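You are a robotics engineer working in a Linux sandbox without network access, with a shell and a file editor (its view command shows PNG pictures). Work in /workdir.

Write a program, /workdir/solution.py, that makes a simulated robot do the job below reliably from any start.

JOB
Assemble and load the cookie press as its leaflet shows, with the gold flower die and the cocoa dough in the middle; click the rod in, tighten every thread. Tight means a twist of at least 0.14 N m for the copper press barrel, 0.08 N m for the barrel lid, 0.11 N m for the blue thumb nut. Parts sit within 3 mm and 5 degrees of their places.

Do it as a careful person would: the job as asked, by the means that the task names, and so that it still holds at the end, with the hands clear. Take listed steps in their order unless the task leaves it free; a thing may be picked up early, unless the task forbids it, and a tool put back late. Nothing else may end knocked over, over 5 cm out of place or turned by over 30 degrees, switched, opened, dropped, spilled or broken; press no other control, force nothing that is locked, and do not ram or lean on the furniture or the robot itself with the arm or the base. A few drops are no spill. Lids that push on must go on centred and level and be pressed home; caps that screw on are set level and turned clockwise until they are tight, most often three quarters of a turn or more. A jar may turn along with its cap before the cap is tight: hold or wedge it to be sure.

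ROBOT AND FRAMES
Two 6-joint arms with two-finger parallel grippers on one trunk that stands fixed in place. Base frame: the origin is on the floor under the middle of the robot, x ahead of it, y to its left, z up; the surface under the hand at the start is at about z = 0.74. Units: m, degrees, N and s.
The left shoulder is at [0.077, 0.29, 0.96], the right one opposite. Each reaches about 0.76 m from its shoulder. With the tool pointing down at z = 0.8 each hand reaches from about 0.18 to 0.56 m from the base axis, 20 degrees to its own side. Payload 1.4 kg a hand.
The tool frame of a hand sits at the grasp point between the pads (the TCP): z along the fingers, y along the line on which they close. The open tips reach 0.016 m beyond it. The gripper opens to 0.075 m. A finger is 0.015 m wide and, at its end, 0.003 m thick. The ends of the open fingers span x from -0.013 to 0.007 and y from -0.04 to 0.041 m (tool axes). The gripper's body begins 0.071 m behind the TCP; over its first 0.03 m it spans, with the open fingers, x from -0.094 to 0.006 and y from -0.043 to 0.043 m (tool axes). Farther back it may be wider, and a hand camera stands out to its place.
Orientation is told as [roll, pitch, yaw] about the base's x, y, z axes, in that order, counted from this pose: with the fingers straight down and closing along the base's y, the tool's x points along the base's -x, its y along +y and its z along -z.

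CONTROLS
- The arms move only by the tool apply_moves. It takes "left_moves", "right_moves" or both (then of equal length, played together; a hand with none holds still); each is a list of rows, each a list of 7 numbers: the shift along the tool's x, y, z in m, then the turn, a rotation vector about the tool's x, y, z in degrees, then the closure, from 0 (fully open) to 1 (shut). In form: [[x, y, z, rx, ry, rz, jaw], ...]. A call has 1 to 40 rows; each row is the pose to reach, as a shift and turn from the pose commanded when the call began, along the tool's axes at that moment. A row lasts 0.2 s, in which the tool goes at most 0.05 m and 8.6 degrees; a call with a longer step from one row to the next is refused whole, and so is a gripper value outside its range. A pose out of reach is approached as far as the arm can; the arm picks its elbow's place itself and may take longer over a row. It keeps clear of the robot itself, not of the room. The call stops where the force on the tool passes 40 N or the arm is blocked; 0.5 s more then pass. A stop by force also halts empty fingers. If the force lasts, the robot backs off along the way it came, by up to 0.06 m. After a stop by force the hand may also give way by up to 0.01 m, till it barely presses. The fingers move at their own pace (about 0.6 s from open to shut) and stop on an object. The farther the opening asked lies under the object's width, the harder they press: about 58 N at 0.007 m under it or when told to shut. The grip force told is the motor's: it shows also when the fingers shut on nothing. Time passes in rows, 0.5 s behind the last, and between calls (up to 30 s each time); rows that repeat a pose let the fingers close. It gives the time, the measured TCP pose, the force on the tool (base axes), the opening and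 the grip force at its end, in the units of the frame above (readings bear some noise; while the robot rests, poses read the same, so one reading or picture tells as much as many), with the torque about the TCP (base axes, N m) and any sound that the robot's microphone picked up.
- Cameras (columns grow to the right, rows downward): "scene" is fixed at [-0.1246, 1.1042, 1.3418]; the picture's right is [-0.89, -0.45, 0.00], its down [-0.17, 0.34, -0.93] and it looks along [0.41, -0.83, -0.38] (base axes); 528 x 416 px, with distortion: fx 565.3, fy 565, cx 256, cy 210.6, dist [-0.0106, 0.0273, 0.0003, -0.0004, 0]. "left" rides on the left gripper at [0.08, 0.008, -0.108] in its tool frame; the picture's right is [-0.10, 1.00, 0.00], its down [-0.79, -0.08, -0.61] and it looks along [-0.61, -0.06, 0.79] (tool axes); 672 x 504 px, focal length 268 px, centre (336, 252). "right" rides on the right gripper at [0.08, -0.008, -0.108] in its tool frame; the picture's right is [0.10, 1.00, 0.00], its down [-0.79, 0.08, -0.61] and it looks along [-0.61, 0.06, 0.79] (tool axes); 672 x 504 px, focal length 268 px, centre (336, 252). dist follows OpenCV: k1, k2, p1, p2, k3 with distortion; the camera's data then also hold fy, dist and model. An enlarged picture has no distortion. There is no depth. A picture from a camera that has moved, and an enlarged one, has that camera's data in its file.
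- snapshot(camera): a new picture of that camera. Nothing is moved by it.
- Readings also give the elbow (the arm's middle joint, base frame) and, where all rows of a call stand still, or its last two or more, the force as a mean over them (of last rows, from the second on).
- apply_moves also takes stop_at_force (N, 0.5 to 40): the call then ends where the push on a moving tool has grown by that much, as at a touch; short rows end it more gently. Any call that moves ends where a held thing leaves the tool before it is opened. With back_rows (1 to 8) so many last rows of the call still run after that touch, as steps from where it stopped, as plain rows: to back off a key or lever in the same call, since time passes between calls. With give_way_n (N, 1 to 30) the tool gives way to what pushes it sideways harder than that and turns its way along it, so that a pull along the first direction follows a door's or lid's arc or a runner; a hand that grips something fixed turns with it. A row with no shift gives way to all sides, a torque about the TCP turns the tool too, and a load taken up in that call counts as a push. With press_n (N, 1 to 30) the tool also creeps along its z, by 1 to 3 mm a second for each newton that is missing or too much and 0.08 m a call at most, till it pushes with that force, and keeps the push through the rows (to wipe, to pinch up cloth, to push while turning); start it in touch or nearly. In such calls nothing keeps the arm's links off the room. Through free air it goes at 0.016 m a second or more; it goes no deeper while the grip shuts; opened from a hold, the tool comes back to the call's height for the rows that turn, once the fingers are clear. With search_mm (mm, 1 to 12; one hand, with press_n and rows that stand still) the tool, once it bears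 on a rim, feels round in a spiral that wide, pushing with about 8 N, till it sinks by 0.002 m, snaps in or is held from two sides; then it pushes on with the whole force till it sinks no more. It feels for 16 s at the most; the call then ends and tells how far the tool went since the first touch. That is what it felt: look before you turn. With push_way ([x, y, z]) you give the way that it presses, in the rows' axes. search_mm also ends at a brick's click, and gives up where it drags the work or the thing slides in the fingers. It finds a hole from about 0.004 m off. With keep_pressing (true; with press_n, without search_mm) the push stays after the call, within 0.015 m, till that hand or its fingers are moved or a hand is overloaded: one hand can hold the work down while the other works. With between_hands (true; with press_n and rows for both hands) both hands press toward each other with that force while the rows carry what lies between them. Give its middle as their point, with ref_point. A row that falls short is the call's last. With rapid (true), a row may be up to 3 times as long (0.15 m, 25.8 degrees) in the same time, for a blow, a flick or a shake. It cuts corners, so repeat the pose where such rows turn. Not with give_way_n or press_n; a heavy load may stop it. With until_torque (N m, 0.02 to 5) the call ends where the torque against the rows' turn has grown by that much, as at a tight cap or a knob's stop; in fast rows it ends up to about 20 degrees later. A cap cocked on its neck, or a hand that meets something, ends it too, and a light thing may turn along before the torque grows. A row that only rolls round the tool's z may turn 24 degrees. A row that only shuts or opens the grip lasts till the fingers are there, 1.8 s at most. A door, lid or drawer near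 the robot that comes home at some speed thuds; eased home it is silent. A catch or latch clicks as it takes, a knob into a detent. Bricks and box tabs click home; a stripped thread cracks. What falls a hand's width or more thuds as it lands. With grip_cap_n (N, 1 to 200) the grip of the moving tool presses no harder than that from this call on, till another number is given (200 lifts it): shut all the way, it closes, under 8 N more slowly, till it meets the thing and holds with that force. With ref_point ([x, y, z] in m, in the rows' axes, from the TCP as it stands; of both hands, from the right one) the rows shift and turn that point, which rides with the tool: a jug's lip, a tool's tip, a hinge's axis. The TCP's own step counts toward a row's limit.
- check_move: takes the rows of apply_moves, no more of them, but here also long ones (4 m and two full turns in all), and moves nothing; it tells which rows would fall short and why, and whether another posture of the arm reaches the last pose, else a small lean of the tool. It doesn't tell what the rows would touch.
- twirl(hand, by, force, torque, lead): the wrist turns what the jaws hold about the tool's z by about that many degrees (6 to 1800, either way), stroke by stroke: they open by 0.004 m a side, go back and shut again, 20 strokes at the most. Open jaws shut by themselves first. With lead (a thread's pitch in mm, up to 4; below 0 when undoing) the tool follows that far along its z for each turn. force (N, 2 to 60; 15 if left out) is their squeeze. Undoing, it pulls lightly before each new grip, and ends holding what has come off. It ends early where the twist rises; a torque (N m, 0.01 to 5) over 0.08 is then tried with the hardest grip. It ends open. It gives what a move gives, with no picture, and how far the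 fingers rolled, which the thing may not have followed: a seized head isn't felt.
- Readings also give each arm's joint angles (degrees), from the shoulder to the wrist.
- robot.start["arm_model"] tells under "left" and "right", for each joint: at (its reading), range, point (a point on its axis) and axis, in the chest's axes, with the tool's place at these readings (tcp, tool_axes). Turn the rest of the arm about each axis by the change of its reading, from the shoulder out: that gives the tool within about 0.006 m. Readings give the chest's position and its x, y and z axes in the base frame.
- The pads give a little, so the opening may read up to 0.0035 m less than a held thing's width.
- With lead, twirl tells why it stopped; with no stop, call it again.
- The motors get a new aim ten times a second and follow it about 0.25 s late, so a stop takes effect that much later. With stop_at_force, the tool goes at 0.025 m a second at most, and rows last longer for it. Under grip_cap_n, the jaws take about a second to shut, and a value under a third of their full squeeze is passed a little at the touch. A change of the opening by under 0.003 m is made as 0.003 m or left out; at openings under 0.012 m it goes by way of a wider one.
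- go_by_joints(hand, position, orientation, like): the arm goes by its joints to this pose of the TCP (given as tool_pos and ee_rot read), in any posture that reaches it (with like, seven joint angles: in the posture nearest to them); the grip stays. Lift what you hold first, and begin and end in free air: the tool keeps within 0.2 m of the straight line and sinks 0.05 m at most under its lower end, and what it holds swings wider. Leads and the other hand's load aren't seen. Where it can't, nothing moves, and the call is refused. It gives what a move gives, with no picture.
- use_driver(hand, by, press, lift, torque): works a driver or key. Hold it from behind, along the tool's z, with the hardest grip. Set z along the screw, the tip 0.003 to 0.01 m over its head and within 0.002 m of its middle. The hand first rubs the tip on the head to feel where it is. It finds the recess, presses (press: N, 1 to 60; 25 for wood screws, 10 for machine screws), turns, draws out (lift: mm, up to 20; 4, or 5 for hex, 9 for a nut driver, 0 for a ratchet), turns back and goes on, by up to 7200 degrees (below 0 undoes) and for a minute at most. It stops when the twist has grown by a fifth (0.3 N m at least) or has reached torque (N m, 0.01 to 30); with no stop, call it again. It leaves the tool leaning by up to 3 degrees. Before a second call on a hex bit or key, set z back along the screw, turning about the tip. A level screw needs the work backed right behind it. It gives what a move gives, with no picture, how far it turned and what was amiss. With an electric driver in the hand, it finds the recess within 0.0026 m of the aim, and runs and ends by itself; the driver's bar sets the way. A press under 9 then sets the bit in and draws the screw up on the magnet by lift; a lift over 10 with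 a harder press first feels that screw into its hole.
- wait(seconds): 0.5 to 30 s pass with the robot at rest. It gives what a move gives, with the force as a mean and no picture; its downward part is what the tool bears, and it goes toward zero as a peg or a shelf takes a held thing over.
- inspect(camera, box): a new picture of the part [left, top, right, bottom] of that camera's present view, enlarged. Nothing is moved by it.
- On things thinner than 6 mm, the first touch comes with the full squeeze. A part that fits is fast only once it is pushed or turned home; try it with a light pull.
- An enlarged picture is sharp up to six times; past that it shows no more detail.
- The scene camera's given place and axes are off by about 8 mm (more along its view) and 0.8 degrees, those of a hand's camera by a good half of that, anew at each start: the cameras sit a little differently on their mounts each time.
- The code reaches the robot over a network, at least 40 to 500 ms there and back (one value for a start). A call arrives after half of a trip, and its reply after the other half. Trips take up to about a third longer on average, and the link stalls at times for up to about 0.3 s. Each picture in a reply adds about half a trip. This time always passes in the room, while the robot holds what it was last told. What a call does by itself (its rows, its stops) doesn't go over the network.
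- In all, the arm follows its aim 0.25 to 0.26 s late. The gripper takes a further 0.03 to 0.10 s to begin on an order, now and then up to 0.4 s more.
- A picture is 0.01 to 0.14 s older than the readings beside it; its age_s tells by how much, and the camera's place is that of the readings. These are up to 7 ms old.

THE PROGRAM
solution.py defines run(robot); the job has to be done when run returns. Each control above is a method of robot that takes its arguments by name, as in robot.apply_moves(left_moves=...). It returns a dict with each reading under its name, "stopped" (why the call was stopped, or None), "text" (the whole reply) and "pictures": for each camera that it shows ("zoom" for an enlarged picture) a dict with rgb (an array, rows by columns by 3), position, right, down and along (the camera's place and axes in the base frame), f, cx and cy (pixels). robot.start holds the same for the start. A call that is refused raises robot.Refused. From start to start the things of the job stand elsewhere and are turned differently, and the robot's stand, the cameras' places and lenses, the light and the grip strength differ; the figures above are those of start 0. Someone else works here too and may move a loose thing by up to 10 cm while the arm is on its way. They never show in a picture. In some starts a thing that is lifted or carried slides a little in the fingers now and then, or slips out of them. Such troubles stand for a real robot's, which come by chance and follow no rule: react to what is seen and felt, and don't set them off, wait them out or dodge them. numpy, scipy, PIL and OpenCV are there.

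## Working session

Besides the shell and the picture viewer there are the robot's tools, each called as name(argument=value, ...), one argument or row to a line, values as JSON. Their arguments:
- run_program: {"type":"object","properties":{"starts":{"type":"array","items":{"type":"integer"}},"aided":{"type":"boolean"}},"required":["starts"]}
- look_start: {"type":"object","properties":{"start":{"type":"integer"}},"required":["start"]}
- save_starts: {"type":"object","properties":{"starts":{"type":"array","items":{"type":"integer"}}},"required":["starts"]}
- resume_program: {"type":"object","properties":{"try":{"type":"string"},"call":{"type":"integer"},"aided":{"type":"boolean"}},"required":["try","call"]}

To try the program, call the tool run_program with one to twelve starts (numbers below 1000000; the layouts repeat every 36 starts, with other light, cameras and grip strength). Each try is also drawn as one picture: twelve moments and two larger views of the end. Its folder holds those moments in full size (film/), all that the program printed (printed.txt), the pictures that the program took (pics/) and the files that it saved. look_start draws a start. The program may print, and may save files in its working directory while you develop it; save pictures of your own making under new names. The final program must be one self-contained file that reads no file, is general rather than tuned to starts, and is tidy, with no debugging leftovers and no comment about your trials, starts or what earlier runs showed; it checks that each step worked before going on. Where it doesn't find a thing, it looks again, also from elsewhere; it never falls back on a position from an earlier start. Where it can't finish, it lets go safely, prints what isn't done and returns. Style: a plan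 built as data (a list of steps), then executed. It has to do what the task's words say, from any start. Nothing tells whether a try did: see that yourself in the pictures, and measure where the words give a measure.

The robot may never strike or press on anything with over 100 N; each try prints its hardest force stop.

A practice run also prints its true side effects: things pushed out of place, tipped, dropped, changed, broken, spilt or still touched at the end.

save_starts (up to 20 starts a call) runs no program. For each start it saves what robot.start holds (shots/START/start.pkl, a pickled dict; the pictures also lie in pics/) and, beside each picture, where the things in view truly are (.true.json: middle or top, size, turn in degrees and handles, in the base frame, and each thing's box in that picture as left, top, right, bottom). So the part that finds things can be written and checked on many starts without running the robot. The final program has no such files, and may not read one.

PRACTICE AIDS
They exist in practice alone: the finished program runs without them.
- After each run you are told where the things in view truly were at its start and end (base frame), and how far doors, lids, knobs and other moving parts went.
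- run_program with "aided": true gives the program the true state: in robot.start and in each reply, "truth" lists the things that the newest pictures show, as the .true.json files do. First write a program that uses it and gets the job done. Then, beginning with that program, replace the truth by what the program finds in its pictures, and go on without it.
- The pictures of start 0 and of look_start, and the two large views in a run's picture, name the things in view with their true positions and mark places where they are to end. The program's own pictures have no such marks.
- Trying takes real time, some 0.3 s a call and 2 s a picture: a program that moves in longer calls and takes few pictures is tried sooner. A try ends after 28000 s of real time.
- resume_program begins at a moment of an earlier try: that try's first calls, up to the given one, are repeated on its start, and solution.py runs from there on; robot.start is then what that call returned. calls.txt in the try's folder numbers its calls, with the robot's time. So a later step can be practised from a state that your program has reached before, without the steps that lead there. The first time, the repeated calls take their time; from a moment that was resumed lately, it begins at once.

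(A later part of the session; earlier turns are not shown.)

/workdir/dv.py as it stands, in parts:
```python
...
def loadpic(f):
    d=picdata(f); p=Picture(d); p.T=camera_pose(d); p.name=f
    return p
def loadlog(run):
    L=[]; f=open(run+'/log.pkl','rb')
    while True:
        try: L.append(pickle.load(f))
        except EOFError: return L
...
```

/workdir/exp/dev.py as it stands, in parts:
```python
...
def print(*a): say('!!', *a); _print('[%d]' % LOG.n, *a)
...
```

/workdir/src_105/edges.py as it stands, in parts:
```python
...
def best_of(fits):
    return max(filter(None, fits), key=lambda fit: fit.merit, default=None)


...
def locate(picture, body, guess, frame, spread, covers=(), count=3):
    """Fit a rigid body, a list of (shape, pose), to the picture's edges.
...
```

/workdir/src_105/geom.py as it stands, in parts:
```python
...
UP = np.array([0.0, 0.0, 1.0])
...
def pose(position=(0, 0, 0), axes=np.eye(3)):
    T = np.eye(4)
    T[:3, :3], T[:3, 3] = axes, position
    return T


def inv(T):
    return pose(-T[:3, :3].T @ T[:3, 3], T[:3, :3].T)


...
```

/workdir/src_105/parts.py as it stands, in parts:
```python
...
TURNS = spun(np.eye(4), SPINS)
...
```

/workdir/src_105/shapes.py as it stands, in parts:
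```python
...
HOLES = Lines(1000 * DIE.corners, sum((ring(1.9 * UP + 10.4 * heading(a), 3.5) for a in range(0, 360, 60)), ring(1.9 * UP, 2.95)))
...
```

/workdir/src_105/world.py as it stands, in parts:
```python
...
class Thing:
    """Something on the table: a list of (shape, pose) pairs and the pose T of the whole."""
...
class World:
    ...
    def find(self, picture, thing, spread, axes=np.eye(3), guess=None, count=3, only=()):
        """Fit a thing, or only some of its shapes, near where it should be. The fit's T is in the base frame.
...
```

run_program(
  starts=[92,93,94,95,96,97,98,99,100,101,102,103],
)

```text
start 92: the program ran to its end; ended at 1139 s after 827 calls; force stops 0; side effects: none; picture: runs/106_start92/film.png
truly, at the start (base frame, m): cookie press foot middle [0.44, 0.095, 0.756], turned 28.0 degrees; flower die middle [0.385, 0.322, 0.763], turned -90.0 degrees; honey dough round middle [0.379, -0.07, 0.759], turned -93.0 degrees; cocoa dough round middle [0.319, -0.032, 0.759], turned -93.0 degrees; honey dough round middle [0.316, -0.103, 0.759], turned -93.0 degrees; press piston middle [0.471, 0.43, 0.753], turned -32.0 degrees; press handle middle [0.564, -0.12, 0.746], turned 167.0 degrees; copper press barrel middle [0.527, 0.232, 0.765], turned -39.0 degrees; piston rod middle [0.504, -0.047, 0.795], turned -95.0 degrees; barrel lid middle [0.291, 0.118, 0.751], turned 64.0 degrees; blue thumb nut middle [0.211, 0.031, 0.748], turned 178.0 degrees; star die middle [0.305, 0.322, 0.763], turned -90.0 degrees; dough plate middle [0.338, -0.068, 0.746], turned -93.0 degrees; die holder middle [0.385, 0.322, 0.75], turned -90.0 degrees; ribbon die middle [0.465, 0.322, 0.763], turned -90.0 degrees;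 rod holder middle [0.504, -0.047, 0.756], turned -95.0 degrees
truly, at the end (base frame, m): cookie press foot middle [0.357, 0.237, 0.756], turned -5.0 degrees; flower die middle [0.358, 0.236, 0.76], turned -125.0 degrees; cocoa dough round middle [0.356, 0.238, 0.804], turned -67.0 degrees; press piston middle [0.358, 0.237, 0.861], turned -88.0 degrees; press handle middle [0.358, 0.237, 0.937], turned -16.0 degrees; copper press barrel middle [0.357, 0.237, 0.82], turned 77.0 degrees; piston rod middle [0.358, 0.237, 0.906], turned -106.0 degrees; barrel lid middle [0.357, 0.237, 0.876], turned 95.0 degrees; blue thumb nut middle [0.358, 0.237, 0.952], turned -87.0 degrees; star die middle [0.305, 0.322, 0.763], turned -90.0 degrees; die holder middle [0.385, 0.322, 0.75], turned -90.0 degrees; ribbon die middle [0.465, 0.322, 0.763], turned -90.0 degrees; sugar bee middle [0.495, 0.51, 0.764], turned 0.0 degrees; sugar flower middle [0.495, 0.555, 0.762], turned 0.0 degrees; sugar bee middle [0.495, 0.6, 0.764], turned 0.0 degrees; sugar flower middle [0.495, 0.645, 0.762], turned 0.0 degrees
[827] done t 1139 real 1856

start 93: the program ran to its end; ended at 1384 s after 967 calls; force stops 0; side effects: none; picture: runs/106_start93/film.png
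truly, at the start (base frame, m): cookie press foot middle [0.55, 0.07, 0.756], turned 37.0 degrees; flower die middle [0.433, 0.307, 0.763], turned -96.0 degrees; honey dough round middle [0.492, -0.13, 0.759], turned -83.0 degrees; cocoa dough round middle [0.427, -0.102, 0.759], turned -83.0 degrees; honey dough round middle [0.435, -0.172, 0.759], turned -83.0 degrees; press piston middle [0.33, 0.002, 0.753], turned -58.0 degrees; press handle middle [0.603, -0.076, 0.746], turned 91.0 degrees; copper press barrel middle [0.44, 0.189, 0.765], turned 6.0 degrees; piston rod middle [0.662, 0.032, 0.795], turned -52.0 degrees; barrel lid middle [0.361, 0.102, 0.751], turned 17.0 degrees; blue thumb nut middle [0.384, 0.21, 0.748], turned 108.0 degrees; dough plate middle [0.451, -0.135, 0.746], turned -83.0 degrees; star die middle [0.353, 0.316, 0.763], turned -96.0 degrees; die holder middle [0.433, 0.307, 0.75], turned -96.0 degrees; ribbon die middle [0.512, 0.299, 0.763], turned -96.0 degrees; rod holder middle [0.662, 0.032, 0.756], turned -52.0 degrees
truly, at the end (base frame, m): cookie press foot middle [0.37, 0.222, 0.756], turned -97.0 degrees; flower die middle [0.37, 0.222, 0.76], turned -120.0 degrees; honey dough round middle [0.371, 0.222, 0.833], turned 3.0 degrees; press piston middle [0.371, 0.221, 0.861], turned -37.0 degrees; press handle middle [0.37, 0.221, 0.937], turned -54.0 degrees; copper press barrel middle [0.37, 0.222, 0.82], turned 98.0 degrees; piston rod middle [0.371, 0.221, 0.906], turned -53.0 degrees; barrel lid middle [0.37, 0.222, 0.876], turned 18.0 degrees; blue thumb nut middle [0.37, 0.221, 0.952], turned 103.0 degrees; star die middle [0.353, 0.316, 0.763], turned -96.0 degrees; die holder middle [0.433, 0.307, 0.75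], turned -96.0 degrees; ribbon die middle [0.512, 0.299, 0.763], turned -96.0 degrees; sugar bee middle [0.595, 0.46, 0.764], turned 0.0 degrees; dough plate middle [0.451, -0.135, 0.746], turned -83.0 degrees; sugar flower middle [0.595, 0.505, 0.762], turned 0.0 degrees; sugar bee middle [0.595, 0.55, 0.764], turned 0.0 degrees
[563] insert lid: the lid is not where it was
[967] done t 1384 real 2236

start 94: the program ran to its end; ended at 1257 s after 866 calls; force stops 0; side effects: none; picture: runs/106_start94/film.png
truly, at the start (base frame, m): cookie press foot middle [0.412, 0.191, 0.756], turned 123.0 degrees; flower die middle [0.415, 0.342, 0.763], turned -80.0 degrees; honey dough round middle [0.357, -0.09, 0.759], turned -82.0 degrees; cocoa dough round middle [0.291, -0.064, 0.759], turned -82.0 degrees; honey dough round middle [0.301, -0.134, 0.759], turned -82.0 degrees; press piston middle [0.255, 0.247, 0.753], turned -75.0 degrees; press handle middle [0.542, -0.102, 0.746], turned -1.0 degrees; copper press barrel middle [0.541, 0.183, 0.765], turned 103.0 degrees; piston rod middle [0.402, 0.06, 0.795], turned -77.0 degrees; barrel lid middle [0.26, 0.155, 0.751], turned -44.0 degrees; blue thumb nut middle [0.291, 0.059, 0.748], turned -21.0 degrees; dough plate middle [0.316, -0.096, 0.746], turned -82.0 degrees; rod holder middle [0.402, 0.06, 0.756], turned -77.0 degrees; star die middle [0.336, 0.329, 0.763], turned -80.0 degrees; die holder middle [0.415, 0.342, 0.75], turned -80.0 degrees; ribbon die middle [0.493, 0.356, 0.763], turned -80.0 degrees
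truly, at the end (base frame, m): cookie press foot middle [0.393, 0.252, 0.756], turned 85.0 degrees; flower die middle [0.393, 0.252, 0.76], turned -129.0 degrees; press piston middle [0.393, 0.251, 0.861], turned -34.0 degrees; press handle middle [0.393, 0.251, 0.937], turned 99.0 degrees; copper press barrel middle [0.393, 0.252, 0.82], turned 58.0 degrees; barrel lid middle [0.393, 0.252, 0.876], turned -22.0 degrees; blue thumb nut middle [0.393, 0.251, 0.952], turned 30.0 degrees; star die middle [0.336, 0.329, 0.763], turned -80.0 degrees; die holder middle [0.415, 0.342, 0.75], turned -80.0 degrees; ribbon die middle [0.493, 0.356, 0.763], turned -80.0 degrees; sugar bee middle [0.495, 0.51, 0.764], turned 0.0 degrees; sugar flower middle [0.495, 0.555, 0.762], turned 0.0 degrees; sugar bee middle [0.495, 0.6, 0.764], turned 0.0 degrees; pick holder middle [0.495, 0.645, 0.752], turned -90.0 degrees; dough plate middle [0.316, -0.096, 0.746], turned -82.0 degrees; honey-topped comb cake middle [0.58, 0.586, 0.756], turned -90.0 degrees
[608] insert handle: the handle is not where it was
[866] done t 1256 real 2056

start 95: the program ran to its end; ended at 1191 s after 906 calls; force stops 0; side effects: none; picture: runs/106_start95/film.png
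truly, at the start (base frame, m): cookie press foot middle [0.339, 0.262, 0.756], turned -32.0 degrees; flower die middle [0.479, 0.458, 0.763], turned -83.0 degrees; honey dough round middle [0.401, -0.001, 0.759], turned -88.0 degrees; cocoa dough round middle [0.338, 0.033, 0.759], turned -88.0 degrees; honey dough round middle [0.34, -0.038, 0.759], turned -88.0 degrees; press piston middle [0.496, 0.192, 0.753], turned 78.0 degrees; press handle middle [0.626, -0.014, 0.746], turned 79.0 degrees; copper press barrel middle [0.488, 0.304, 0.765], turned -115.0 degrees; piston rod middle [0.5, 0.052, 0.795], turned -87.0 degrees; barrel lid middle [0.62, 0.102, 0.751], turned 164.0 degrees; blue thumb nut middle [0.4, 0.151, 0.748], turned -159.0 degrees; dough plate middle [0.36, -0.002, 0.746], turned -88.0 degrees; star die middle [0.399, 0.448, 0.763], turned -83.0 degrees; rod holder middle [0.5, 0.052, 0.756], turned -87.0 degrees; die holder middle [0.479, 0.458, 0.75], turned -83.0 degrees; ribbon die middle [0.558, 0.469, 0.763], turned -83.0 degrees
truly, at the end (base frame, m): cookie press foot middle [0.354, 0.308, 0.756], turned -34.0 degrees; flower die middle [0.354, 0.309, 0.76], turned -94.0 degrees; cocoa dough round middle [0.353, 0.309, 0.804], turned -46.0 degrees; press piston middle [0.355, 0.309, 0.861], turned 86.0 degrees; press handle middle [0.355, 0.308, 0.937], turned -5.0 degrees; copper press barrel middle [0.354, 0.308, 0.82], turned -66.0 degrees; piston rod middle [0.355, 0.308, 0.906], turned 176.0 degrees; barrel lid middle [0.354, 0.308, 0.876], turned 177.0 degrees; blue thumb nut middle [0.355, 0.308, 0.952], turned -149.0 degrees; star die middle [0.399, 0.448, 0.763], turned -83.0 degrees; die holder middle [0.479, 0.458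, 0.75], turned -83.0 degrees; ribbon die middle [0.558, 0.469, 0.763], turned -83.0 degrees
[906] done t 1191 real 2059

start 96: the program ran to its end; ended at 1165 s after 872 calls; force stops 0; side effects: none; picture: runs/106_start96/film.png
truly, at the start (base frame, m): cookie press foot middle [0.507, 0.255, 0.756], turned -81.0 degrees; flower die middle [0.524, 0.364, 0.763], turned -88.0 degrees; honey dough round middle [0.46, 0.034, 0.759], turned -87.0 degrees; cocoa dough round middle [0.397, 0.066, 0.759], turned -87.0 degrees; honey dough round middle [0.401, -0.005, 0.759], turned -87.0 degrees; press piston middle [0.611, 0.2, 0.753], turned 162.0 degrees; press handle middle [0.622, 0.039, 0.746], turned 0.0 degrees; copper press barrel middle [0.437, 0.498, 0.765], turned 132.0 degrees; piston rod middle [0.553, 0.102, 0.795], turned -95.0 degrees; barrel lid middle [0.313, 0.233, 0.751], turned -53.0 degrees; blue thumb nut middle [0.277, 0.046, 0.748], turned 170.0 degrees; star die middle [0.445, 0.361, 0.763], turned -88.0 degrees; dough plate middle [0.419, 0.031, 0.746], turned -87.0 degrees; die holder middle [0.524, 0.364, 0.75], turned -88.0 degrees; rod holder middle [0.553, 0.102, 0.756], turned -95.0 degrees; ribbon die middle [0.604, 0.367, 0.763], turned -88.0 degrees
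truly, at the end (base frame, m): cookie press foot middle [0.349, 0.325, 0.756], turned -89.0 degrees; flower die middle [0.348, 0.325, 0.76], turned -40.0 degrees; honey dough round middle [0.35, 0.325, 0.833], turned -63.0 degrees; press piston middle [0.35, 0.325, 0.861], turned 146.0 degrees; press handle middle [0.35, 0.325, 0.937], turned -16.0 degrees; copper press barrel middle [0.349, 0.325, 0.82], turned -73.0 degrees; piston rod middle [0.35, 0.325, 0.906], turned -106.0 degrees; barrel lid middle [0.349, 0.325, 0.876], turned -46.0 degrees; blue thumb nut middle [0.35, 0.325, 0.952], turned -171.0 degrees; star die middle [0.445, 0.361, 0.763], turned -88.0 degrees; die holder middle [0.524, 0.364, 0.75], turned -88.0 degrees; ribbon die middle [0.604, 0.367, 0.763], turned -88.0 degrees; sugar flower middle [0.545, 0.655, 0.762], turned 0.0 degrees
[102] insert barrel: the barrel lies the other way round
[872] done t 1165 real 2043

start 97: the program ran to its end; ended at 1373 s after 845 calls; force stops 0; side effects: none; picture: runs/106_start97/film.png
truly, at the start (base frame, m): cookie press foot middle [0.475, 0.071, 0.756], turned 74.0 degrees; flower die middle [0.517, 0.365, 0.763], turned -79.0 degrees; honey dough round middle [0.449, -0.101, 0.759], turned -90.0 degrees; cocoa dough round middle [0.387, -0.065, 0.759], turned -90.0 degrees; honey dough round middle [0.387, -0.136, 0.759], turned -90.0 degrees; press piston middle [0.352, 0.104, 0.753], turned 165.0 degrees; press handle middle [0.589, -0.092, 0.746], turned 63.0 degrees; copper press barrel middle [0.594, 0.232, 0.765], turned 62.0 degrees; piston rod middle [0.593, 0.026, 0.795], turned -90.0 degrees; barrel lid middle [0.366, 0.216, 0.751], turned -15.0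 degrees; blue thumb nut middle [0.466, 0.192, 0.748], turned 44.0 degrees; dough plate middle [0.408, -0.101, 0.746], turned -90.0 degrees; star die middle [0.439, 0.351, 0.763], turned -79.0 degrees; die holder middle [0.517, 0.365, 0.75], turned -79.0 degrees; rod holder middle [0.593, 0.026, 0.756], turned -90.0 degrees; sugar bee middle [0.595, 0.51, 0.764], turned 0.0 degrees
truly, at the end (base frame, m): cookie press foot middle [0.365, 0.251, 0.756], turned 151.0 degrees; flower die middle [0.366, 0.251, 0.76], turned -76.0 degrees; honey dough round middle [0.364, 0.25, 0.833], turned -65.0 degrees; press piston middle [0.366, 0.251, 0.861], turned 147.0 degrees; press handle middle [0.366, 0.251, 0.937], turned -15.0 degrees; copper press barrel middle [0.365, 0.251, 0.82], turned -80.0 degrees; piston rod middle [0.366, 0.251, 0.906], turned -105.0 degrees; barrel lid middle [0.365, 0.251, 0.876], turned 11.0 degrees; blue thumb nut middle [0.366, 0.251, 0.952], turned 4.0 degrees; star die middle [0.439, 0.351, 0.763], turned -79.0 degrees; die holder middle [0.517, 0.365, 0.75], turned -79.0 degrees; ribbon die middle [0.596, 0.38, 0.763], turned -79.0 degrees; dough plate middle [0.408, -0.101, 0.746], turned -90.0 degrees; pick holder middle [0.595, 0.645, 0.752], turned -90.0 degrees
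[845] done t 1373 real 2405

start 98: the program ran to its end; ended at 1230 s after 961 calls; force stops 0; side effects: none; picture: runs/106_start98/film.png
truly, at the start (base frame, m): cookie press foot middle [0.419, 0.126, 0.756], turned -82.0 degrees; flower die middle [0.478, 0.41, 0.763], turned -65.0 degrees; honey dough round middle [0.497, -0.029, 0.759], turned -77.0 degrees; cocoa dough round middle [0.429, -0.008, 0.759], turned -77.0 degrees; honey dough round middle [0.445, -0.077, 0.759], turned -77.0 degrees; press piston middle [0.531, 0.196, 0.753], turned 117.0 degrees; press handle middle [0.626, -0.083, 0.746], turned -138.0 degrees; copper press barrel middle [0.633, 0.155, 0.765], turned 155.0 degrees; piston rod middle [0.617, 0.051, 0.795], turned -55.0 degrees; barrel lid middle [0.643, 0.266, 0.751], turned 49.0 degrees; blue thumb nut middle [0.453, 0.211, 0.748], turned -5.0 degrees; dough plate middle [0.457, -0.038, 0.746], turned -77.0 degrees; star die middle [0.406, 0.376, 0.763], turned -65.0 degrees; die holder middle [0.478, 0.41, 0.75], turned -65.0 degrees; ribbon die middle [0.551, 0.443, 0.763], turned -65.0 degrees; rod holder middle [0.617, 0.051, 0.756], turned -55.0 degrees
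truly, at the end (base frame, m): cookie press foot middle [0.366, 0.262, 0.756], turned -83.0 degrees; flower die middle [0.366, 0.262, 0.76], turned -105.0 degrees; honey dough round middle [0.367, 0.262, 0.775], turned -44.0 degrees; cocoa dough round middle [0.367, 0.262, 0.804], turned -51.0 degrees; honey dough round middle [0.368, 0.263, 0.833], turned -55.0 degrees; press piston middle [0.367, 0.262, 0.861], turned 103.0 degrees; press handle middle [0.366, 0.262, 0.937], turned 126.0 degrees; copper press barrel middle [0.366, 0.262, 0.82], turned -105.0 degrees; piston rod middle [0.367, 0.262, 0.906], turned -54.0 degrees; barrel lid middle [0.366, 0.262, 0.876], turned 46.0 degrees; blue thumb nut middle [0.367, 0.262, 0.952], turned -37.0 degrees; star die middle [0.406, 0.376, 0.763], turned -65.0 degrees; die holder middle [0.478, 0.41, 0.75], turned -65.0 degrees; ribbon die middle [0.551, 0.443, 0.763], turned -65.0 degrees; sugar bee middle [0.595, 0.56, 0.764], turned 0.0 degrees
[961] done t 1230 real 2115

start 99: the program ran to its end; ended at 1217 s after 881 calls; force stops 0; side effects: none; picture: runs/106_start99/film.png
truly, at the start (base frame, m): cookie press foot middle [0.406, 0.139, 0.756], turned 40.0 degrees; flower die middle [0.337, 0.358, 0.763], turned -92.0 degrees; honey dough round middle [0.36, -0.06, 0.759], turned -92.0 degrees; cocoa dough round middle [0.299, -0.023, 0.759], turned -92.0 degrees; honey dough round middle [0.297, -0.094, 0.759], turned -92.0 degrees; press piston middle [0.377, 0.235, 0.753], turned -92.0 degrees; press handle middle [0.56, 0.003, 0.746], turned 64.0 degrees; copper press barrel middle [0.528, 0.118, 0.765], turned -46.0 degrees; piston rod middle [0.47, -0.011, 0.795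], turned -76.0 degrees; barrel lid middle [0.259, 0.077, 0.751], turned -179.0 degrees; blue thumb nut middle [0.306, 0.148, 0.748], turned 112.0 degrees; dough plate middle [0.319, -0.059, 0.746], turned -92.0 degrees; rod holder middle [0.47, -0.011, 0.756], turned -76.0 degrees; star die middle [0.257, 0.36, 0.763], turned -92.0 degrees; die holder middle [0.337, 0.358, 0.75], turned -92.0 degrees; ribbon die middle [0.417, 0.356, 0.763], turned -92.0 degrees
truly, at the end (base frame, m): cookie press foot middle [0.359, 0.265, 0.756], turned 20.0 degrees; flower die middle [0.359, 0.265, 0.76], turned -122.0 degrees; cocoa dough round middle [0.358, 0.266, 0.804], turned -47.0 degrees; press piston middle [0.359, 0.265, 0.861], turned -85.0 degrees; press handle middle [0.359, 0.265, 0.937], turned 112.0 degrees; copper press barrel middle [0.359, 0.265, 0.82], turned -94.0 degrees; piston rod middle [0.359, 0.265, 0.906], turned -158.0 degrees; barrel lid middle [0.359, 0.265, 0.876], turned -121.0 degrees; blue thumb nut middle [0.359, 0.265, 0.952], turned 120.0 degrees; star die middle [0.257, 0.36, 0.763], turned -92.0 degrees; die holder middle [0.337, 0.358, 0.75], turned -92.0 degrees; ribbon die middle [0.417, 0.356, 0.763], turned -92.0 degrees; pick holder middle [0.495, 0.645, 0.752], turned -90.0 degrees; honey-topped comb cake middle [0.58, 0.586, 0.756], turned -90.0 degrees; dough plate middle [0.319, -0.059, 0.746], turned -92.0 degrees
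[335] insert honey: the honey is not where it was
[881] done t 1217 real 1923

start 100: the program ran to its end; ended at 1188 s after 913 calls; force stops 0; side effects: none; picture: runs/106_start100/film.png
truly, at the start (base frame, m): cookie press foot middle [0.546, 0.079, 0.756], turned -102.0 degrees; flower die middle [0.382, 0.327, 0.763], turned -92.0 degrees; honey dough round middle [0.37, -0.102, 0.759], turned -88.0 degrees; cocoa dough round middle [0.308, -0.069, 0.759], turned -88.0 degrees; honey dough round middle [0.309, -0.14, 0.759], turned -88.0 degrees; press piston middle [0.308, 0.401, 0.753], turned -97.0 degrees; press handle middle [0.386, 0.175, 0.746], turned 30.0 degrees; copper press barrel middle [0.545, 0.215, 0.765], turned -6.0 degrees; piston rod middle [0.465, -0.078, 0.795], turned -104.0 degrees; barrel lid middle [0.426, 0.069, 0.751], turned -49.0 degrees; blue thumb nut middle [0.277, 0.131, 0.748], turned 93.0 degrees; dough plate middle [0.329, -0.104, 0.746], turned -88.0 degrees; rod holder middle [0.465, -0.078, 0.756], turned -104.0 degrees; star die middle [0.302, 0.33, 0.763], turned -92.0 degrees; die holder middle [0.382, 0.327, 0.75], turned -92.0 degrees; ribbon die middle [0.462, 0.324, 0.763], turned -92.0 degrees
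truly, at the end (base frame, m): cookie press foot middle [0.331, 0.238, 0.756], turned 1.0 degrees; flower die middle [0.33, 0.238, 0.76], turned -118.0 degrees; press piston middle [0.331, 0.238, 0.861], turned -169.0 degrees; press handle middle [0.331, 0.238, 0.937], turned -16.0 degrees; copper press barrel middle [0.331, 0.238, 0.82], turned 77.0 degrees; piston rod middle [0.331, 0.238, 0.906], turned -105.0 degrees; barrel lid middle [0.331, 0.238, 0.876], turned -21.0 degrees; blue thumb nut middle [0.331, 0.238, 0.952], turned 94.0 degrees; star die middle [0.302, 0.33, 0.763], turned -92.0 degrees; die holder middle [0.382, 0.327, 0.75], turned -92.0 degrees; ribbon die middle [0.462, 0.324, 0.763], turned -92.0 degrees; sugar bee middle [0.495, 0.51, 0.764], turned 0.0 degrees; sugar flower middle [0.495, 0.555, 0.762], turned 0.0 degrees; sugar bee middle [0.495, 0.6, 0.764], turned 0.0 degrees; sugar flower middle [0.495, 0.645, 0.762], turned 0.0 degrees; pick holder middle [0.495, 0.645, 0.752], turned -90.0 degrees
[913] done t 1188 real 2252

start 101: the program ran to its end; ended at 1246 s after 909 calls; force stops 0; side effects: none; picture: runs/106_start101/film.png
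truly, at the start (base frame, m): cookie press foot middle [0.433, 0.13, 0.756], turned -5.0 degrees; flower die middle [0.362, 0.341, 0.763], turned -105.0 degrees; honey dough round middle [0.35, -0.067, 0.759], turned -90.0 degrees; cocoa dough round middle [0.288, -0.032, 0.759], turned -90.0 degrees; honey dough round middle [0.288, -0.103, 0.759], turned -90.0 degrees; press piston middle [0.233, 0.238, 0.753], turned 47.0 degrees; press handle middle [0.55, 0.157, 0.746], turned 56.0 degrees; copper press barrel middle [0.566, 0.258, 0.765], turned 16.0 degrees; piston rod middle [0.49, -0.057, 0.795], turned -119.0 degrees; barrel lid middle [0.331, 0.211, 0.751], turned -20.0 degrees; blue thumb nut middle [0.504, -0.128, 0.748], turned -2.0 degrees; dough plate middle [0.309, -0.067, 0.746], turned -90.0 degrees; rod holder middle [0.49, -0.057, 0.756], turned -119.0 degrees; ribbon die middle [0.439, 0.32, 0.763], turned -105.0 degrees; die holder middle [0.362, 0.341, 0.75], turned -105.0 degrees; star die middle [0.285, 0.361, 0.763], turned -105.0 degrees
truly, at the end (base frame, m): cookie press foot middle [0.366, 0.253, 0.756], turned -35.0 degrees; flower die middle [0.365, 0.253, 0.76], turned -135.0 degrees; cocoa dough round middle [0.366, 0.252, 0.804], turned -33.0 degrees; press piston middle [0.366, 0.252, 0.861], turned 107.0 degrees; press handle middle [0.366, 0.252, 0.937], turned -17.0 degrees; copper press barrel middle [0.366, 0.253, 0.82], turned 80.0 degrees; piston rod middle [0.366, 0.252, 0.906], turned -107.0 degrees; barrel lid middle [0.366, 0.253, 0.876], turned -8.0 degrees; blue thumb nut middle [0.366, 0.252, 0.952], turned 151.0 degrees; star die middle [0.285, 0.361, 0.763], turned -105.0 degrees; die holder middle [0.362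, 0.341, 0.75], turned -105.0 degrees; ribbon die middle [0.439, 0.32, 0.763], turned -105.0 degrees; sugar bee middle [0.495, 0.51, 0.764], turned 0.0 degrees; sugar flower middle [0.495, 0.555, 0.762], turned 0.0 degrees; sugar bee middle [0.495, 0.6, 0.764], turned 0.0 degrees; sugar flower middle [0.495, 0.645, 0.762], turned 0.0 degrees
[909] done t 1246 real 2094

start 102: the program ran to its end; ended at 1253 s after 819 calls; force stops 0; side effects: none; picture: runs/106_start102/film.png
truly, at the start (base frame, m): cookie press foot middle [0.3, 0.13, 0.756], turned 86.0 degrees; flower die middle [0.444, 0.365, 0.763], turned -90.0 degrees; honey dough round middle [0.348, -0.083, 0.759], turned -99.0 degrees; cocoa dough round middle [0.292, -0.038, 0.759], turned -99.0 degrees; honey dough round middle [0.282, -0.108, 0.759], turned -99.0 degrees; press piston middle [0.413, 0.1, 0.753], turned -124.0 degrees; press handle middle [0.47, -0.103, 0.746], turned -173.0 degrees; copper press barrel middle [0.55, 0.248, 0.765], turned 58.0 degrees; piston rod middle [0.491, 0.054, 0.795], turned -76.0 degrees; barrel lid middle [0.268, 0.242, 0.751], turned -119.0 degrees; blue thumb nut middle [0.389, 0.179, 0.748], turned 28.0 degrees; dough plate middle [0.307, -0.076, 0.746], turned -99.0 degrees; star die middle [0.364, 0.365, 0.763], turned -90.0 degrees; die holder middle [0.444, 0.365, 0.75], turned -90.0 degrees; rod holder middle [0.491, 0.054, 0.756], turned -76.0 degrees; ribbon die middle [0.524, 0.364, 0.763], turned -90.0 degrees
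truly, at the end (base frame, m): cookie press foot middle [0.365, 0.283, 0.756], turned 55.0 degrees; flower die middle [0.365, 0.283, 0.76], turned -128.0 degrees; press piston middle [0.365, 0.282, 0.861], turned 164.0 degrees; press handle middle [0.365, 0.282, 0.937], turned -86.0 degrees; copper press barrel middle [0.365, 0.283, 0.82], turned 76.0 degrees; piston rod middle [0.365, 0.282, 0.906], turned 6.0 degrees; barrel lid middle [0.365, 0.283, 0.876], turned -77.0 degrees; blue thumb nut middle [0.365, 0.282, 0.952], turned 21.0 degrees; star die middle [0.364, 0.365, 0.763], turned -90.0 degrees; die holder middle [0.444, 0.365, 0.75], turned -90.0 degrees; ribbon die middle [0.524, 0.364, 0.763], turned -90.0 degrees; pick holder middle [0.495, 0.645, 0.752], turned -90.0 degrees; dough plate middle [0.307, -0.076, 0.746], turned -99.0 degrees; honey-topped comb cake middle [0.58, 0.586, 0.756], turned -90.0 degrees
[819] done t 1253 real 2121

start 103: the program ran to its end; ended at 1528 s after 862 calls; force stops 0; side effects: none; picture: runs/106_start103/film.png
truly, at the start (base frame, m): cookie press foot middle [0.496, 0.261, 0.756], turned -103.0 degrees; flower die middle [0.467, 0.426, 0.763], turned -100.0 degrees; honey dough round middle [0.471, 0.008, 0.759], turned -92.0 degrees; cocoa dough round middle [0.41, 0.045, 0.759], turned -92.0 degrees; honey dough round middle [0.408, -0.026, 0.759], turned -92.0 degrees; press piston middle [0.652, 0.382, 0.753], turned -20.0 degrees; press handle middle [0.623, -0.002, 0.746], turned 15.0 degrees; copper press barrel middle [0.637, 0.283, 0.765], turned 16.0 degrees; piston rod middle [0.645, 0.111, 0.795], turned -111.0 degrees; barrel lid middle [0.33, 0.291, 0.751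], turned 41.0 degrees; blue thumb nut middle [0.421, 0.145, 0.748], turned 102.0 degrees; star die middle [0.388, 0.439, 0.763], turned -100.0 degrees; dough plate middle [0.43, 0.009, 0.746], turned -92.0 degrees; die holder middle [0.467, 0.426, 0.75], turned -100.0 degrees; ribbon die middle [0.546, 0.413, 0.763], turned -100.0 degrees; rod holder middle [0.645, 0.111, 0.756], turned -111.0 degrees
truly, at the end (base frame, m): cookie press foot middle [0.369, 0.296, 0.756], turned -95.0 degrees; flower die middle [0.369, 0.296, 0.76], turned -125.0 degrees; honey dough round middle [0.37, 0.297, 0.775], turned 176.0 degrees; press piston middle [0.37, 0.296, 0.861], turned -28.0 degrees; press handle middle [0.37, 0.296, 0.937], turned -17.0 degrees; copper press barrel middle [0.369, 0.296, 0.82], turned -94.0 degrees; piston rod middle [0.37, 0.296, 0.906], turned -106.0 degrees; barrel lid middle [0.369, 0.296, 0.876], turned 38.0 degrees; blue thumb nut middle [0.37, 0.296, 0.952], turned 115.0 degrees; star die middle [0.388, 0.439, 0.763], turned -100.0 degrees; die holder middle [0.467, 0.426, 0.75], turned -100.0 degrees; ribbon die middle [0.546, 0.413, 0.763], turned -100.0 degrees
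[121] insert barrel: the barrel lies the other way round
[862] done t 1528 real 2573
```

```bash
cd /workdir; for r in runs/106_*; do echo -n "${r#runs/106_} snap "; grep -A1 "snap" $r/trace.txt | grep flick | awk '{printf "%s ", $NF}'; grep "twist" $r/trace.txt | grep -v "result None" | awk '{printf "%s:%s/%.2f ", $3,$7,$9}'; grep -c HEARD $r/trace.txt; done; grep -h HEARD runs/106_*/trace.txt | sed 's/.*heard//' | sort | uniq -c
```

```text
start100 snap -23.1 barrel:718/0.26 lid:723/0.24 nut:1195/0.06 nut:2207/0.26 2
start101 snap -24.2 barrel:718/0.27 lid:722/0.25 nut:2196/0.27 2
start102 snap -24.4 barrel:718/0.26 lid:723/0.25 nut:1793/0.06 nut:2210/0.27 2
start103 snap -21.3 barrel:723/0.27 lid:721/0.51 nut:2210/0.28 2
start92 snap -26.5 barrel:717/0.29 lid:720/0.22 nut:2195/0.27 2
start93 snap -24.5 barrel:718/0.28 lid:719/0.21 nut:2173/0.28 2
start94 snap -23.8 barrel:722/0.28 lid:727/0.35 nut:2201/0.26 2
start95 snap -23.0 barrel:717/0.27 lid:728/0.29 nut:2205/0.30 2
start96 snap -22.2 barrel:196/0.05 barrel:635/0.11 barrel:722/0.26 lid:723/0.32 nut:2197/0.26 2
start97 snap -24.5 barrel:717/0.27 lid:723/0.26 nut:2220/0.26 2
start98 snap -23.1 barrel:712/0.27 lid:724/0.35 nut:2172/0.30 2
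start99 snap -22.1 barrel:722/0.31 lid:723/0.36 nut:2182/0.28 2
     12 : snap
     12 : thud
```

```bash
cd /workdir && cat src/world.py
```

```text
LIFTS = np.radians([(0, -8, 0, 4, 0, 0), (0, -8, -8, 12, 0, 0), (0, -18, 0, 6, 0, 0), (0, -18, -14, 20, 0, 0), (0, -30, 0, 5, 0, 0),
                    (0, -30, -20, 20, 0, 0), (0, -45, -10, 10, 0, 0)])


class Thing:
    """Something on the table: a list of (shape, pose) pairs and the pose T of the whole."""

    def __init__(self, name, T=None, shapes=None):
        self.name, self.T = name, T
        self.body = [(shape, np.eye(4)) for shape in shapes or SHAPES[name]]
        self.grip, self.screwed = None, 0.0

    def solids(self, T=None):
        T = self.T if T is None else T
        return [(shape, T @ at) for shape, at in self.body]

    def corners(self, T=None):
        return np.vstack([apply(at, shape.corners) for shape, at in self.solids(T)])

    def middle(self, T=None):
        corners = self.corners(T)
        return (corners.min(0) + corners.max(0)) / 2

    def distance(self, points):
        return np.min([shape.distance(apply(inv(at), points)) for shape, at in self.solids()], 0)


class World:
    """What the robot knows of the table, and moves that keep clear of it."""

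    def __init__(self, robot):
        self.robot = robot
        self.left, self.right = self.arms = [Arm(robot, "left"), Arm(robot, "right")]
        self.things, self.pressed, self.shunned = [], [], []
        self.shelf = Thing("shelf", np.eye(4))
        self.table = None

    def named(self, name):
        return next(thing for thing in self.things if thing.name == name)

    def heard(self, sound):
        return any(sound in arm.heard for arm in self.arms)

    def on_press(self, point, within=0.03):
        return bool(self.pressed) and np.linalg.norm((point - self.pressed[0].T[:3, 3])[:2]) < within

    def top(self):
        """How high the press reaches."""
        return max(thing.corners()[:, 2].max() for thing in self.pressed)

    def move(self, thing, T):
        """Note a thing's new pose; the foot takes along what is built on it."""
        for rider in self.pressed[1:] if thing.name == "foot" else []:
            rider.T = T @ inv(thing.T) @ rider.T
        thing.T = T

    def press(self):
        """The foot and all that is built on it, as one thing."""
        whole = Thing("press", self.pressed[0].T, [FOOT])
        whole.body = [(shape, inv(whole.T) @ T) for thing in self.pressed for shape, T in thing.solids()]
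        return whole

    def inside(self, points):
        """How far the points lie within the table's outline."""
        return -(points[..., :2] @ self.table[:, :2].T + self.table[:, 2]).max(-1)

    def ground(self, thing, point):
        """The height above the table at which a thing would stand at a point."""
        for bed in self.standing():
            if bed.name in BEDS.get(thing.name, ()) and bed.distance(np.r_[point[:2], TABLE + 0.002]) < 0:
                return BEDS[thing.name][bed.name]
        return 0.0

    def other(self, arm):
        return self.right if arm is self.left else self.left

    def standing(self):
        return [thing for thing in self.things if thing.T is not None and thing.grip is None]

    def clearance(self, arm, q, width=None, ignore=(), alone=False):
        """Least distance of the arm from everything else for each posture in q; alone leaves out its load and the other arm."""
        centres, radii = arm.balls(q, width)
        guard = np.r_[radii[:-9] + 0.02, radii[-9] + 0.002]
        room = np.minimum((centres[..., 2] - radii - TABLE + 0.006).min(-1), (self.shelf.distance(centres[..., :-8, :]) - guard).min(-1))
        if not alone:
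            room = np.minimum(room, self.apart(arm, q, width, self.other(arm).q) - 0.005)
        if arm.held and not alone:
            tool = arm.chain.forward(q)
            corners = np.einsum("...ij,nj->...ni", tool[..., :3, :3], arm.held.corners(arm.held.grip)) + tool[..., None, :3, 3]
            room = np.minimum(room, corners[..., 2].min(-1) - TABLE + 0.01)
            centres, radii = np.concatenate([centres, corners], -2), np.r_[radii, np.zeros(corners.shape[-2])]
        for thing in self.standing():
            corners = thing.corners()
            near = np.all((centres > corners.min(0) - 0.08) & (centres < corners.max(0) + 0.08), -1)
            if thing not in ignore and near.any():
                distance = np.full(near.shape, 0.08)
                distance[near] = thing.distance(centres[near])
                room = np.minimum(room, (distance - radii).min(-1))
        return room

    def apart(self, arm, q, width, others):
        """Least distance of the arm from the other one, whose joint angles are given."""
        (mine, radii), (theirs, sizes) = arm.balls(q, width), self.other(arm).balls(others)
        distance = np.linalg.norm(mine[..., radii > 0.003, None, :] - theirs[sizes > 0.003], axis=-1)
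        return (distance - radii[radii > 0.003, None] - sizes[sizes > 0.003]).min((-1, -2))

    def ways_up(self, arm, q):
        """Joint paths that lift the hand from a posture, the lowest first: straight up, or by raising the arm."""
        ways = [np.array([q, np.clip(q + lift, arm.chain.low + 0.03, arm.chain.high - 0.03)]) for lift in LIFTS]
        path, room = arm.chain.solve(np.array([shifted(arm.chain.forward(q), height * UP) for height in np.arange(1, 9) * 0.03]))
        ways += [np.vstack([q, path[:count]]) for count in (2, 4, 6, 8) if room[:count].min() > 0.03]
        return [q[None]] + sorted(ways, key=lambda way: arm.chain.forward(way[-1])[2, 3])

    def ways_round(self, arm, q):
        """Joint paths that lift the hand from a posture after the sidestep that leaves it the most room to rise."""
        steps = [length * heading(angle) + rise * UP for length in (0.03, 0.06, 0.1) for rise in (0, 0.03) for angle in range(0, 360, 30)]
        shifts = np.array([np.vstack([np.outer(np.arange(1, 7) / 6, step), step + np.outer(np.arange(1, 9) * 0.025, UP)])
                           for step in steps])
        paths, room = arm.chain.solve(np.array([[shifted(arm.chain.forward(q), shift) for shift in way] for way in shifts]))
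        clear = np.where(room > 0.03, self.clearance(arm, paths), [-1] * 6 + [0.015] * 8).clip(max=0.03)
        step = np.vstack([q, paths[np.argmax(clear.min(1) + clear.mean(1)), :6]])
        return [np.vstack([step[:-1], way]) for way in self.ways_up(arm, step[-1])]

    def route(self, arm, ups, downs):
        """The first clear joint path that joins a way up to a way down, else the least tight one; and how much room it lacks."""
        ends, best = self.clearance(arm, np.array([ups[0][0], downs[0][0]])), (np.inf, None)
        for a, b in sorted(np.ndindex(len(ups), len(downs)), key=lambda ab: (max(ab), sum(ab))):
            via = np.vstack([ups[a], downs[b][::-1]])
            path = np.vstack([np.linspace(p, n, int(np.abs(n - p).max() / 0.035) + 2)[1:] for p, n in zip(via, via[1:])])
            at = arm.chain.forward(path)[:, :3, 3]
            gone = np.cumsum(np.linalg.norm(np.diff(at, axis=0, prepend=[arm.tool[:3, 3]]), axis=1))
            wanted = np.minimum(np.minimum(ends[0] + 0.15 * gone, ends[1] + 0.15 * (gone[-1] - gone)) - 0.002, 0.022)
            clear = self.clearance(arm, path)
            if clear.min() > min(*ends, 0.006) - 0.003:
                best = min(best, ((wanted - clear).max(), path), key=first)
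            if best[0] <= 0:
                break
        return best

    def travel(self, arm, goal, speed=0.035):
        """Go to a pose by the joints, over or round whatever is in the way. A pose that cannot be got to is shunned from then on."""
        end, room = arm.chain.solve(goal)
        if room < -0.02:
            raise Trouble(f"the {arm.side} arm cannot reach there")
        ups, downs = self.ways_up(arm, arm.q), self.ways_up(arm, end)
        lack, path = self.route(arm, ups, downs)
        if lack > 0.008:
            lack, path = self.route(arm, ups + self.ways_round(arm, arm.q), downs + self.ways_round(arm, end))
        if path is None:
            self.shunned.append(goal)
            raise Trouble(f"the {arm.side} arm has no free way")
        if arm.adrift and self.clearance(arm, arm.q[None])[0] > 0.012:
            arm.regain_aim()
        arm.follow(path, speed if lack < 0.008 else speed / 2)
        arm.expect_free()
        if arm.adrift and self.clearance(arm, end[None])[0] > 0.012:
            arm.regain_aim()
            arm.follow([end], speed)

    def park(self, arm):
        goal = pose(arm.base + 0.25 * heading(25 * arm.sign) + 0.98 * UP, hand_axes(25 * arm.sign))
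        if gap(arm.tool, goal)[0] > 0.03:
            self.travel(arm, goal)

    def covers(self, picture, thing):
        """Solids that may hide a part of the thing, in the camera's frame."""
        back = inv(picture.T)
        pixels = picture.project(apply(back, thing.corners(self.pose_of(thing))))
        found = list(picture.hand)
        for other in self.things:
            if other is not thing and other.T is not None and not (thing.name == "press" and other in self.pressed):
                for shape, T in other.solids(back @ self.pose_of(other)):
                    theirs = picture.project(apply(T, shape.corners))
                    if np.all(theirs.max(0) > pixels.min(0) - 8) and np.all(theirs.min(0) < pixels.max(0) + 8):
                        found.append((shape, T))
        other = self.other(picture.arm)
        return found + [(shape, back @ T) for shape, T in other.hand_solids() + self.shelf.solids()]

    def pose_of(self, thing):
        for arm in self.arms:
            if arm.held is thing:
                thing.T = arm.tool @ thing.grip
        return thing.T

    def find(self, picture, thing, spread, axes=np.eye(3), guess=None, count=3, only=()):
        """Fit a thing, or only some of its shapes, near where it should be. The fit's T is in the base frame.

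        spread tells how far it may be off along and about the axes."""
        guess = self.pose_of(thing) if guess is None else guess
        back = inv(picture.T)
        body = [solid for solid in thing.body if not only or solid[0] in only]
        covers = self.covers(picture, thing) + [solid for solid in thing.solids(back @ guess) if only and solid[0] not in only]
        fit = locate(picture, body, back @ guess, back @ pose(thing.middle(guess), axes), spread, covers, count)
        if fit:
            fit.T = picture.T @ fit.T
        return fit

    def calibrate(self, sightings, pictures):
        """Joint offsets, the arms' stands and the things' places from sightings: (picture, thing, its middle in the camera's frame)."""
        things = list({id(thing): thing for _, thing, _ in sightings}.values())
        which = np.array([things.index(thing) for _, thing, _ in sightings])
        side = np.array([self.arms.index(picture.arm) for picture, _, _ in sightings])
        readings = np.array([picture.reading for picture, _, _ in sightings])
        seen = np.array([point for _, _, point in sightings])
        middles = np.array([thing.middle() for thing in things])
        sizes = np.array([np.ptp(thing.corners(), axis=0).max() for thing in things])[which]
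        far = np.linalg.norm(seen, axis=1)
        doubt = np.tile([0.035] * 6 + [0.003] * 3 + [0.006] * 2 + [0.004] * 3, 2)

        def errors(x):
            places = middles + np.c_[x[28:].reshape(-1, 2), np.zeros(len(things))]
            miss = np.zeros(seen.shape)
            for k, arm in enumerate(self.arms):
                offsets, chain, mount = arm.corrected(x[14 * k:14 * k + 14])
                T = chain.forward(readings[side == k] + offsets) @ mount
                miss[side == k] = np.einsum("nji,nj->ni", T[:, :3, :3], places[which[side == k]] - T[:, :3, 3]) - seen[side == k]
            deep = np.sum(miss * seen, 1) / far
            across = (miss - deep[:, None] * seen / far[:, None]) / (0.0005 + 0.002 * far[:, None])
            return np.r_[across.ravel(), deep / (0.001 + 0.0015 * far ** 2 / sizes)], x[:28] / doubt

        x = np.r_[self.left.errors, self.right.errors, np.zeros(2 * len(things))]
        for scale in (20, 5, 2, 1.5):
            weights = 1 / np.sqrt(1 + (errors(x)[0] / scale) ** 2)
            x = optimize.least_squares(lambda x: np.concatenate([e * w for e, w in zip(errors(x), (weights, 1))]), x,
                                       x_scale=0.01, max_nfev=8).x
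        for arm, found in zip(self.arms, x[:28].reshape(2, 14)):
            arm.errors = found
            arm.offsets, arm.chain, arm.mount = arm.corrected(found)
        for thing, shift in zip(things, x[28:].reshape(-1, 2)):
            thing.T = shifted(thing.T, [*shift, 0])
        for picture in pictures:
            picture.arm.place(picture)
```

```bash
cd /workdir; cat > t99.py <<'E'
from dv import *
import re
# die up or down, by the height at which the holes fit
def score(pic,W,T):
    die=Thing('die',T); out=[]
    for z in (0,0.0049):
        die.body=[(HOLES,pose(z*UP))]
        fits=[W.find(pic,die,[0.0002]*3+[0.001,0.001,0.2],guess=T@turn,count=1) for turn in TURNS[:4]]
        f=best_of(fits); out.append(f.support if f else 0)
    return out
for run in sorted(glob.glob('runs/106*'))+['runs/093_start88']:
    L=loadlog(run)
    F=[d for n,name,tag,d in L if name=='note' and tag=='find' and d['name']=='die' and d['T'] is not None and d['n']>40]
    takes=[int(k) for k in re.findall(r'\[(\d+)\]\s+take die',open(run+'/trace.txt').read())]
    print(run[5:],[(d['n'],round(d['support'],2)) for d in F if any(t-16<d['n']<=t for t in takes)])
E
python3 t99.py; grep -n "def loadpic" -A14 dv.py; grep -n "def locate" -B2 -A40 src/edges.py; grep -n "class Fit" -A14 src/edges.py;  grep -n "def best_of" -A4 src/edges.py
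```

```text
106_start100 [(73, np.float64(0.81)), (79, np.float64(0.84)), (84, np.float64(0.85))]
106_start101 [(95, np.float64(0.85)), (97, np.float64(0.84)), (102, np.float64(0.81))]
106_start102 [(72, np.float64(0.9)), (75, np.float64(0.84)), (79, np.float64(0.83))]
106_start103 [(97, np.float64(0.87)), (99, np.float64(0.82)), (103, np.float64(0.79))]
106_start92 [(72, np.float64(0.82)), (75, np.float64(0.82)), (79, np.float64(0.84))]
106_start93 [(110, np.float64(0.82)), (113, np.float64(0.84)), (117, np.float64(0.83))]
106_start94 [(72, np.float64(0.88)), (76, np.float64(0.87)), (80, np.float64(0.91))]
106_start95 [(73, np.float64(0.88)), (79, np.float64(0.87)), (83, np.float64(0.9))]
106_start96 [(71, np.float64(0.86)), (76, np.float64(0.87)), (81, np.float64(0.88))]
106_start97 [(90, np.float64(0.75)), (92, np.float64(0.74)), (97, np.float64(0.74))]
106_start98 [(71, np.float64(0.87)), (73, np.float64(0.88)), (77, np.float64(0.87))]
106_start99 [(96, np.float64(0.77)), (98, np.float64(0.8)), (102, np.float64(0.84))]
093_start88 [(71, np.float64(0.79)), (75, np.float64(0.71)), (80, np.float64(0.79)), (107, np.float64(0.49)), (108, np.float64(0.46)), (112, np.float64(0.49)), (113, np.float64(0.49)), (120, np.float64(0.46)), (120, np.float64(0.46))]
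8:def loadpic(f):
9-    d=picdata(f); p=Picture(d); p.T=camera_pose(d); p.name=f
10-    return p
11-def loadlog(run):
12-    L=[]; f=open(run+'/log.pkl','rb')
13-    while True:
14-        try: L.append(pickle.load(f))
15-        except EOFError: return L
16-class Fake:
17-    def __init__(s,run):
18-        s.L=loadlog(run); s.start=dict(s.L[0][3]); s.start['pictures']={h:picdata(f'{run}/pics/000_{h}.png') for h in ('left','right')}
19-def savemont(imgs,out='v/a.png',cols=3,scale=1):
20-    if scale!=1: imgs=[cv2.resize(i,None,fx=scale,fy=scale,interpolation=cv2.INTER_AREA) for i in imgs]
21-    h=max(i.shape[0] for i in imgs); w=max(i.shape[1] for i in imgs); rows=(len(imgs)+cols-1)//cols
22-    M=np.zeros((h*rows,w*cols,3),np.uint8)
253-
254-
255:def locate(picture, body, guess, frame, spread, covers=(), count=3):
256-    """Fit a rigid body, a list of (shape, pose), to the picture's edges.
257-
258-    guess is its likely pose; spread gives how far it may be off along and about the axes of frame."""
259-    spread = np.asarray(spread, float)
260-
261-    def placed(x):
262-        T = frame @ pose(x[:3], rot(x[3:])) @ inv(frame) @ guess
263-        return T, [(shape, T @ at) for shape, at in body]
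264-
265-    fits = []
266-    for shift, step in likely_shifts(picture, placed(np.zeros(6))[1], covers, frame, spread[:3], count):
267-        x = np.r_[shift, np.zeros(3)]
268-        reaches = [int(r) for r in np.rint(np.geomspace(max(2 * step, 2 + picture.zoom), 2, 7))] + [2, 2]
269-        for k, reach in enumerate(reaches):
270-            T, solids = placed(x)
271-            poses = [at for _, at in solids]
272-            if k in (0, 4):
273-                owner, points, tangents, _ = visible_edges(picture, solids, covers, 3.0)
274-            if len(owner) < 12:
275-                break
276-            pixels, normals = edge_pixels(picture, poses, owner, points, tangents)
277-            offset, sure = nearest_edges(picture, pixels, normals, reach)
278-            weight = sure / (1 + (offset / (0.3 * reach)) ** 2)
279-            seen = np.einsum("nij,nj->ni", np.array(poses)[owner, :3, :3], points) + np.array(poses)[owner, :3, 3]
280-            pull = np.c_[normals, -np.sum(normals * seen[:, :2], 1) / seen[:, 2]] * picture.f / seen[:, 2:]
281-            J = np.hstack([pull @ frame[:3, :3], np.cross(seen - apply(frame, x[:3]), pull) @ frame[:3, :3]])
282-            noise = (0.2 * reach) ** 2 + (6e-5 * picture.f / seen[:, 2].mean()) ** 2
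283-            weight = weight / noise * min(0.5, 60 / len(weight))
284-            H = J.T @ (weight[:, None] * J) + np.diag(spread ** -2)
285-            x = x + np.linalg.solve(H, J.T @ (weight * offset) - x / spread ** 2)
286-        else:
287-            near = math.hypot(0.85, 1.8e-4 * picture.f / seen[:, 2].mean())
288-            support = np.mean(sure * np.exp(-0.5 * (offset / near) ** 2))
289-            fits.append(Fit(placed(x)[0], support, 3.0 * len(owner) * seen[:, 2].mean() / picture.f, np.sum((x / spread) ** 2)))
290-    return best_of(fits)
213:class Fit:
214-    """A pose found in a picture. support is the share of the expected edges that are there."""
215-
216-    def __init__(self, T, support, seen, doubt):
217-        self.T, self.support, self.seen, self.doubt = T, support, seen, doubt
218-        self.merit = support - 0.006 * doubt
219-
220-
221-def best_of(fits):
222-    return max(filter(None, fits), key=lambda fit: fit.merit, default=None)
223-
224-
225-def likely_shifts(picture, solids, covers, frame, spread, count):
226-    """Shifts (in the frame's axes) at which the outline of the solids matches the picture best."""
227-    poses = [T for _, T in solids]
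221:def best_of(fits):
222-    return max(filter(None, fits), key=lambda fit: fit.merit, default=None)
223-
224-
225-def likely_shifts(picture, solids, covers, frame, spread, count):
```

```bash
cd /workdir && ls runs/093_start88/pics | sed -n '60,66p'; cat > t99.py <<'E'
from dv import *
import re
def score(pic,T):
    out=[]
    T=inv(pic.T)@T
    for z in (0,0.0049):
        fits=[locate(pic,[(HOLES,pose(z*UP))],T@turn,T,[0.0003]*3+[0.002,0.002,0.2],count=1) for turn in TURNS[:4]]
        f=best_of(fits); out.append(f.merit if f else 0)
    return np.array(out)
for run in sorted(glob.glob('runs/106*'))+['runs/093_start88']:
    L=loadlog(run)
    takes=[int(k) for k in re.findall(r'\[(\d+)\]\s+take die',open(run+'/trace.txt').read())]
    for t in takes:
        d=[d for n,name,tag,d in L if name=='note' and tag=='find' and d['name']=='die' and d['T'] is not None and d['n']==t][0]
        k=sum(1 for n,name,kw,r in L if name in('inspect','snapshot') and n<=t)
        fs=sorted(f for f in glob.glob(run+'/pics/*.png') if '/000_' not in f)
        pic=loadpic(fs[k-1]); pic.T=d['C']
        print(run[5:],t,fs[k-1][-14:],score(pic,d['T']))
E
python3 t99.py
```

```text
074_zoom.png
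076_zoom.json
076_zoom.png
085_zoom.json
085_zoom.png
087_zoom.json
087_zoom.png
106_start100 84 s/102_zoom.png [0.97 0.24]
106_start101 102 s/122_zoom.png [0.97 0.21]
106_start102 79 s/097_zoom.png [0.96 0.27]
106_start103 103 s/126_zoom.png [0.94 0.15]
106_start92 79 s/096_zoom.png [0.96 0.22]
106_start93 117 s/132_zoom.png [0.12 0.13]
106_start94 80 s/098_zoom.png [0.96 0.25]
106_start95 83 s/101_zoom.png [0.96 0.23]
106_start96 81 s/099_zoom.png [0.96 0.22]
106_start97 97 s/118_zoom.png [0.92 0.15]
106_start98 77 s/094_zoom.png [0.96 0.21]
106_start99 102 s/122_zoom.png [0.96 0.23]
093_start88 80 s/097_zoom.png [0.92 0.21]
093_start88 120 s/142_zoom.png [0.15 0.76]
```

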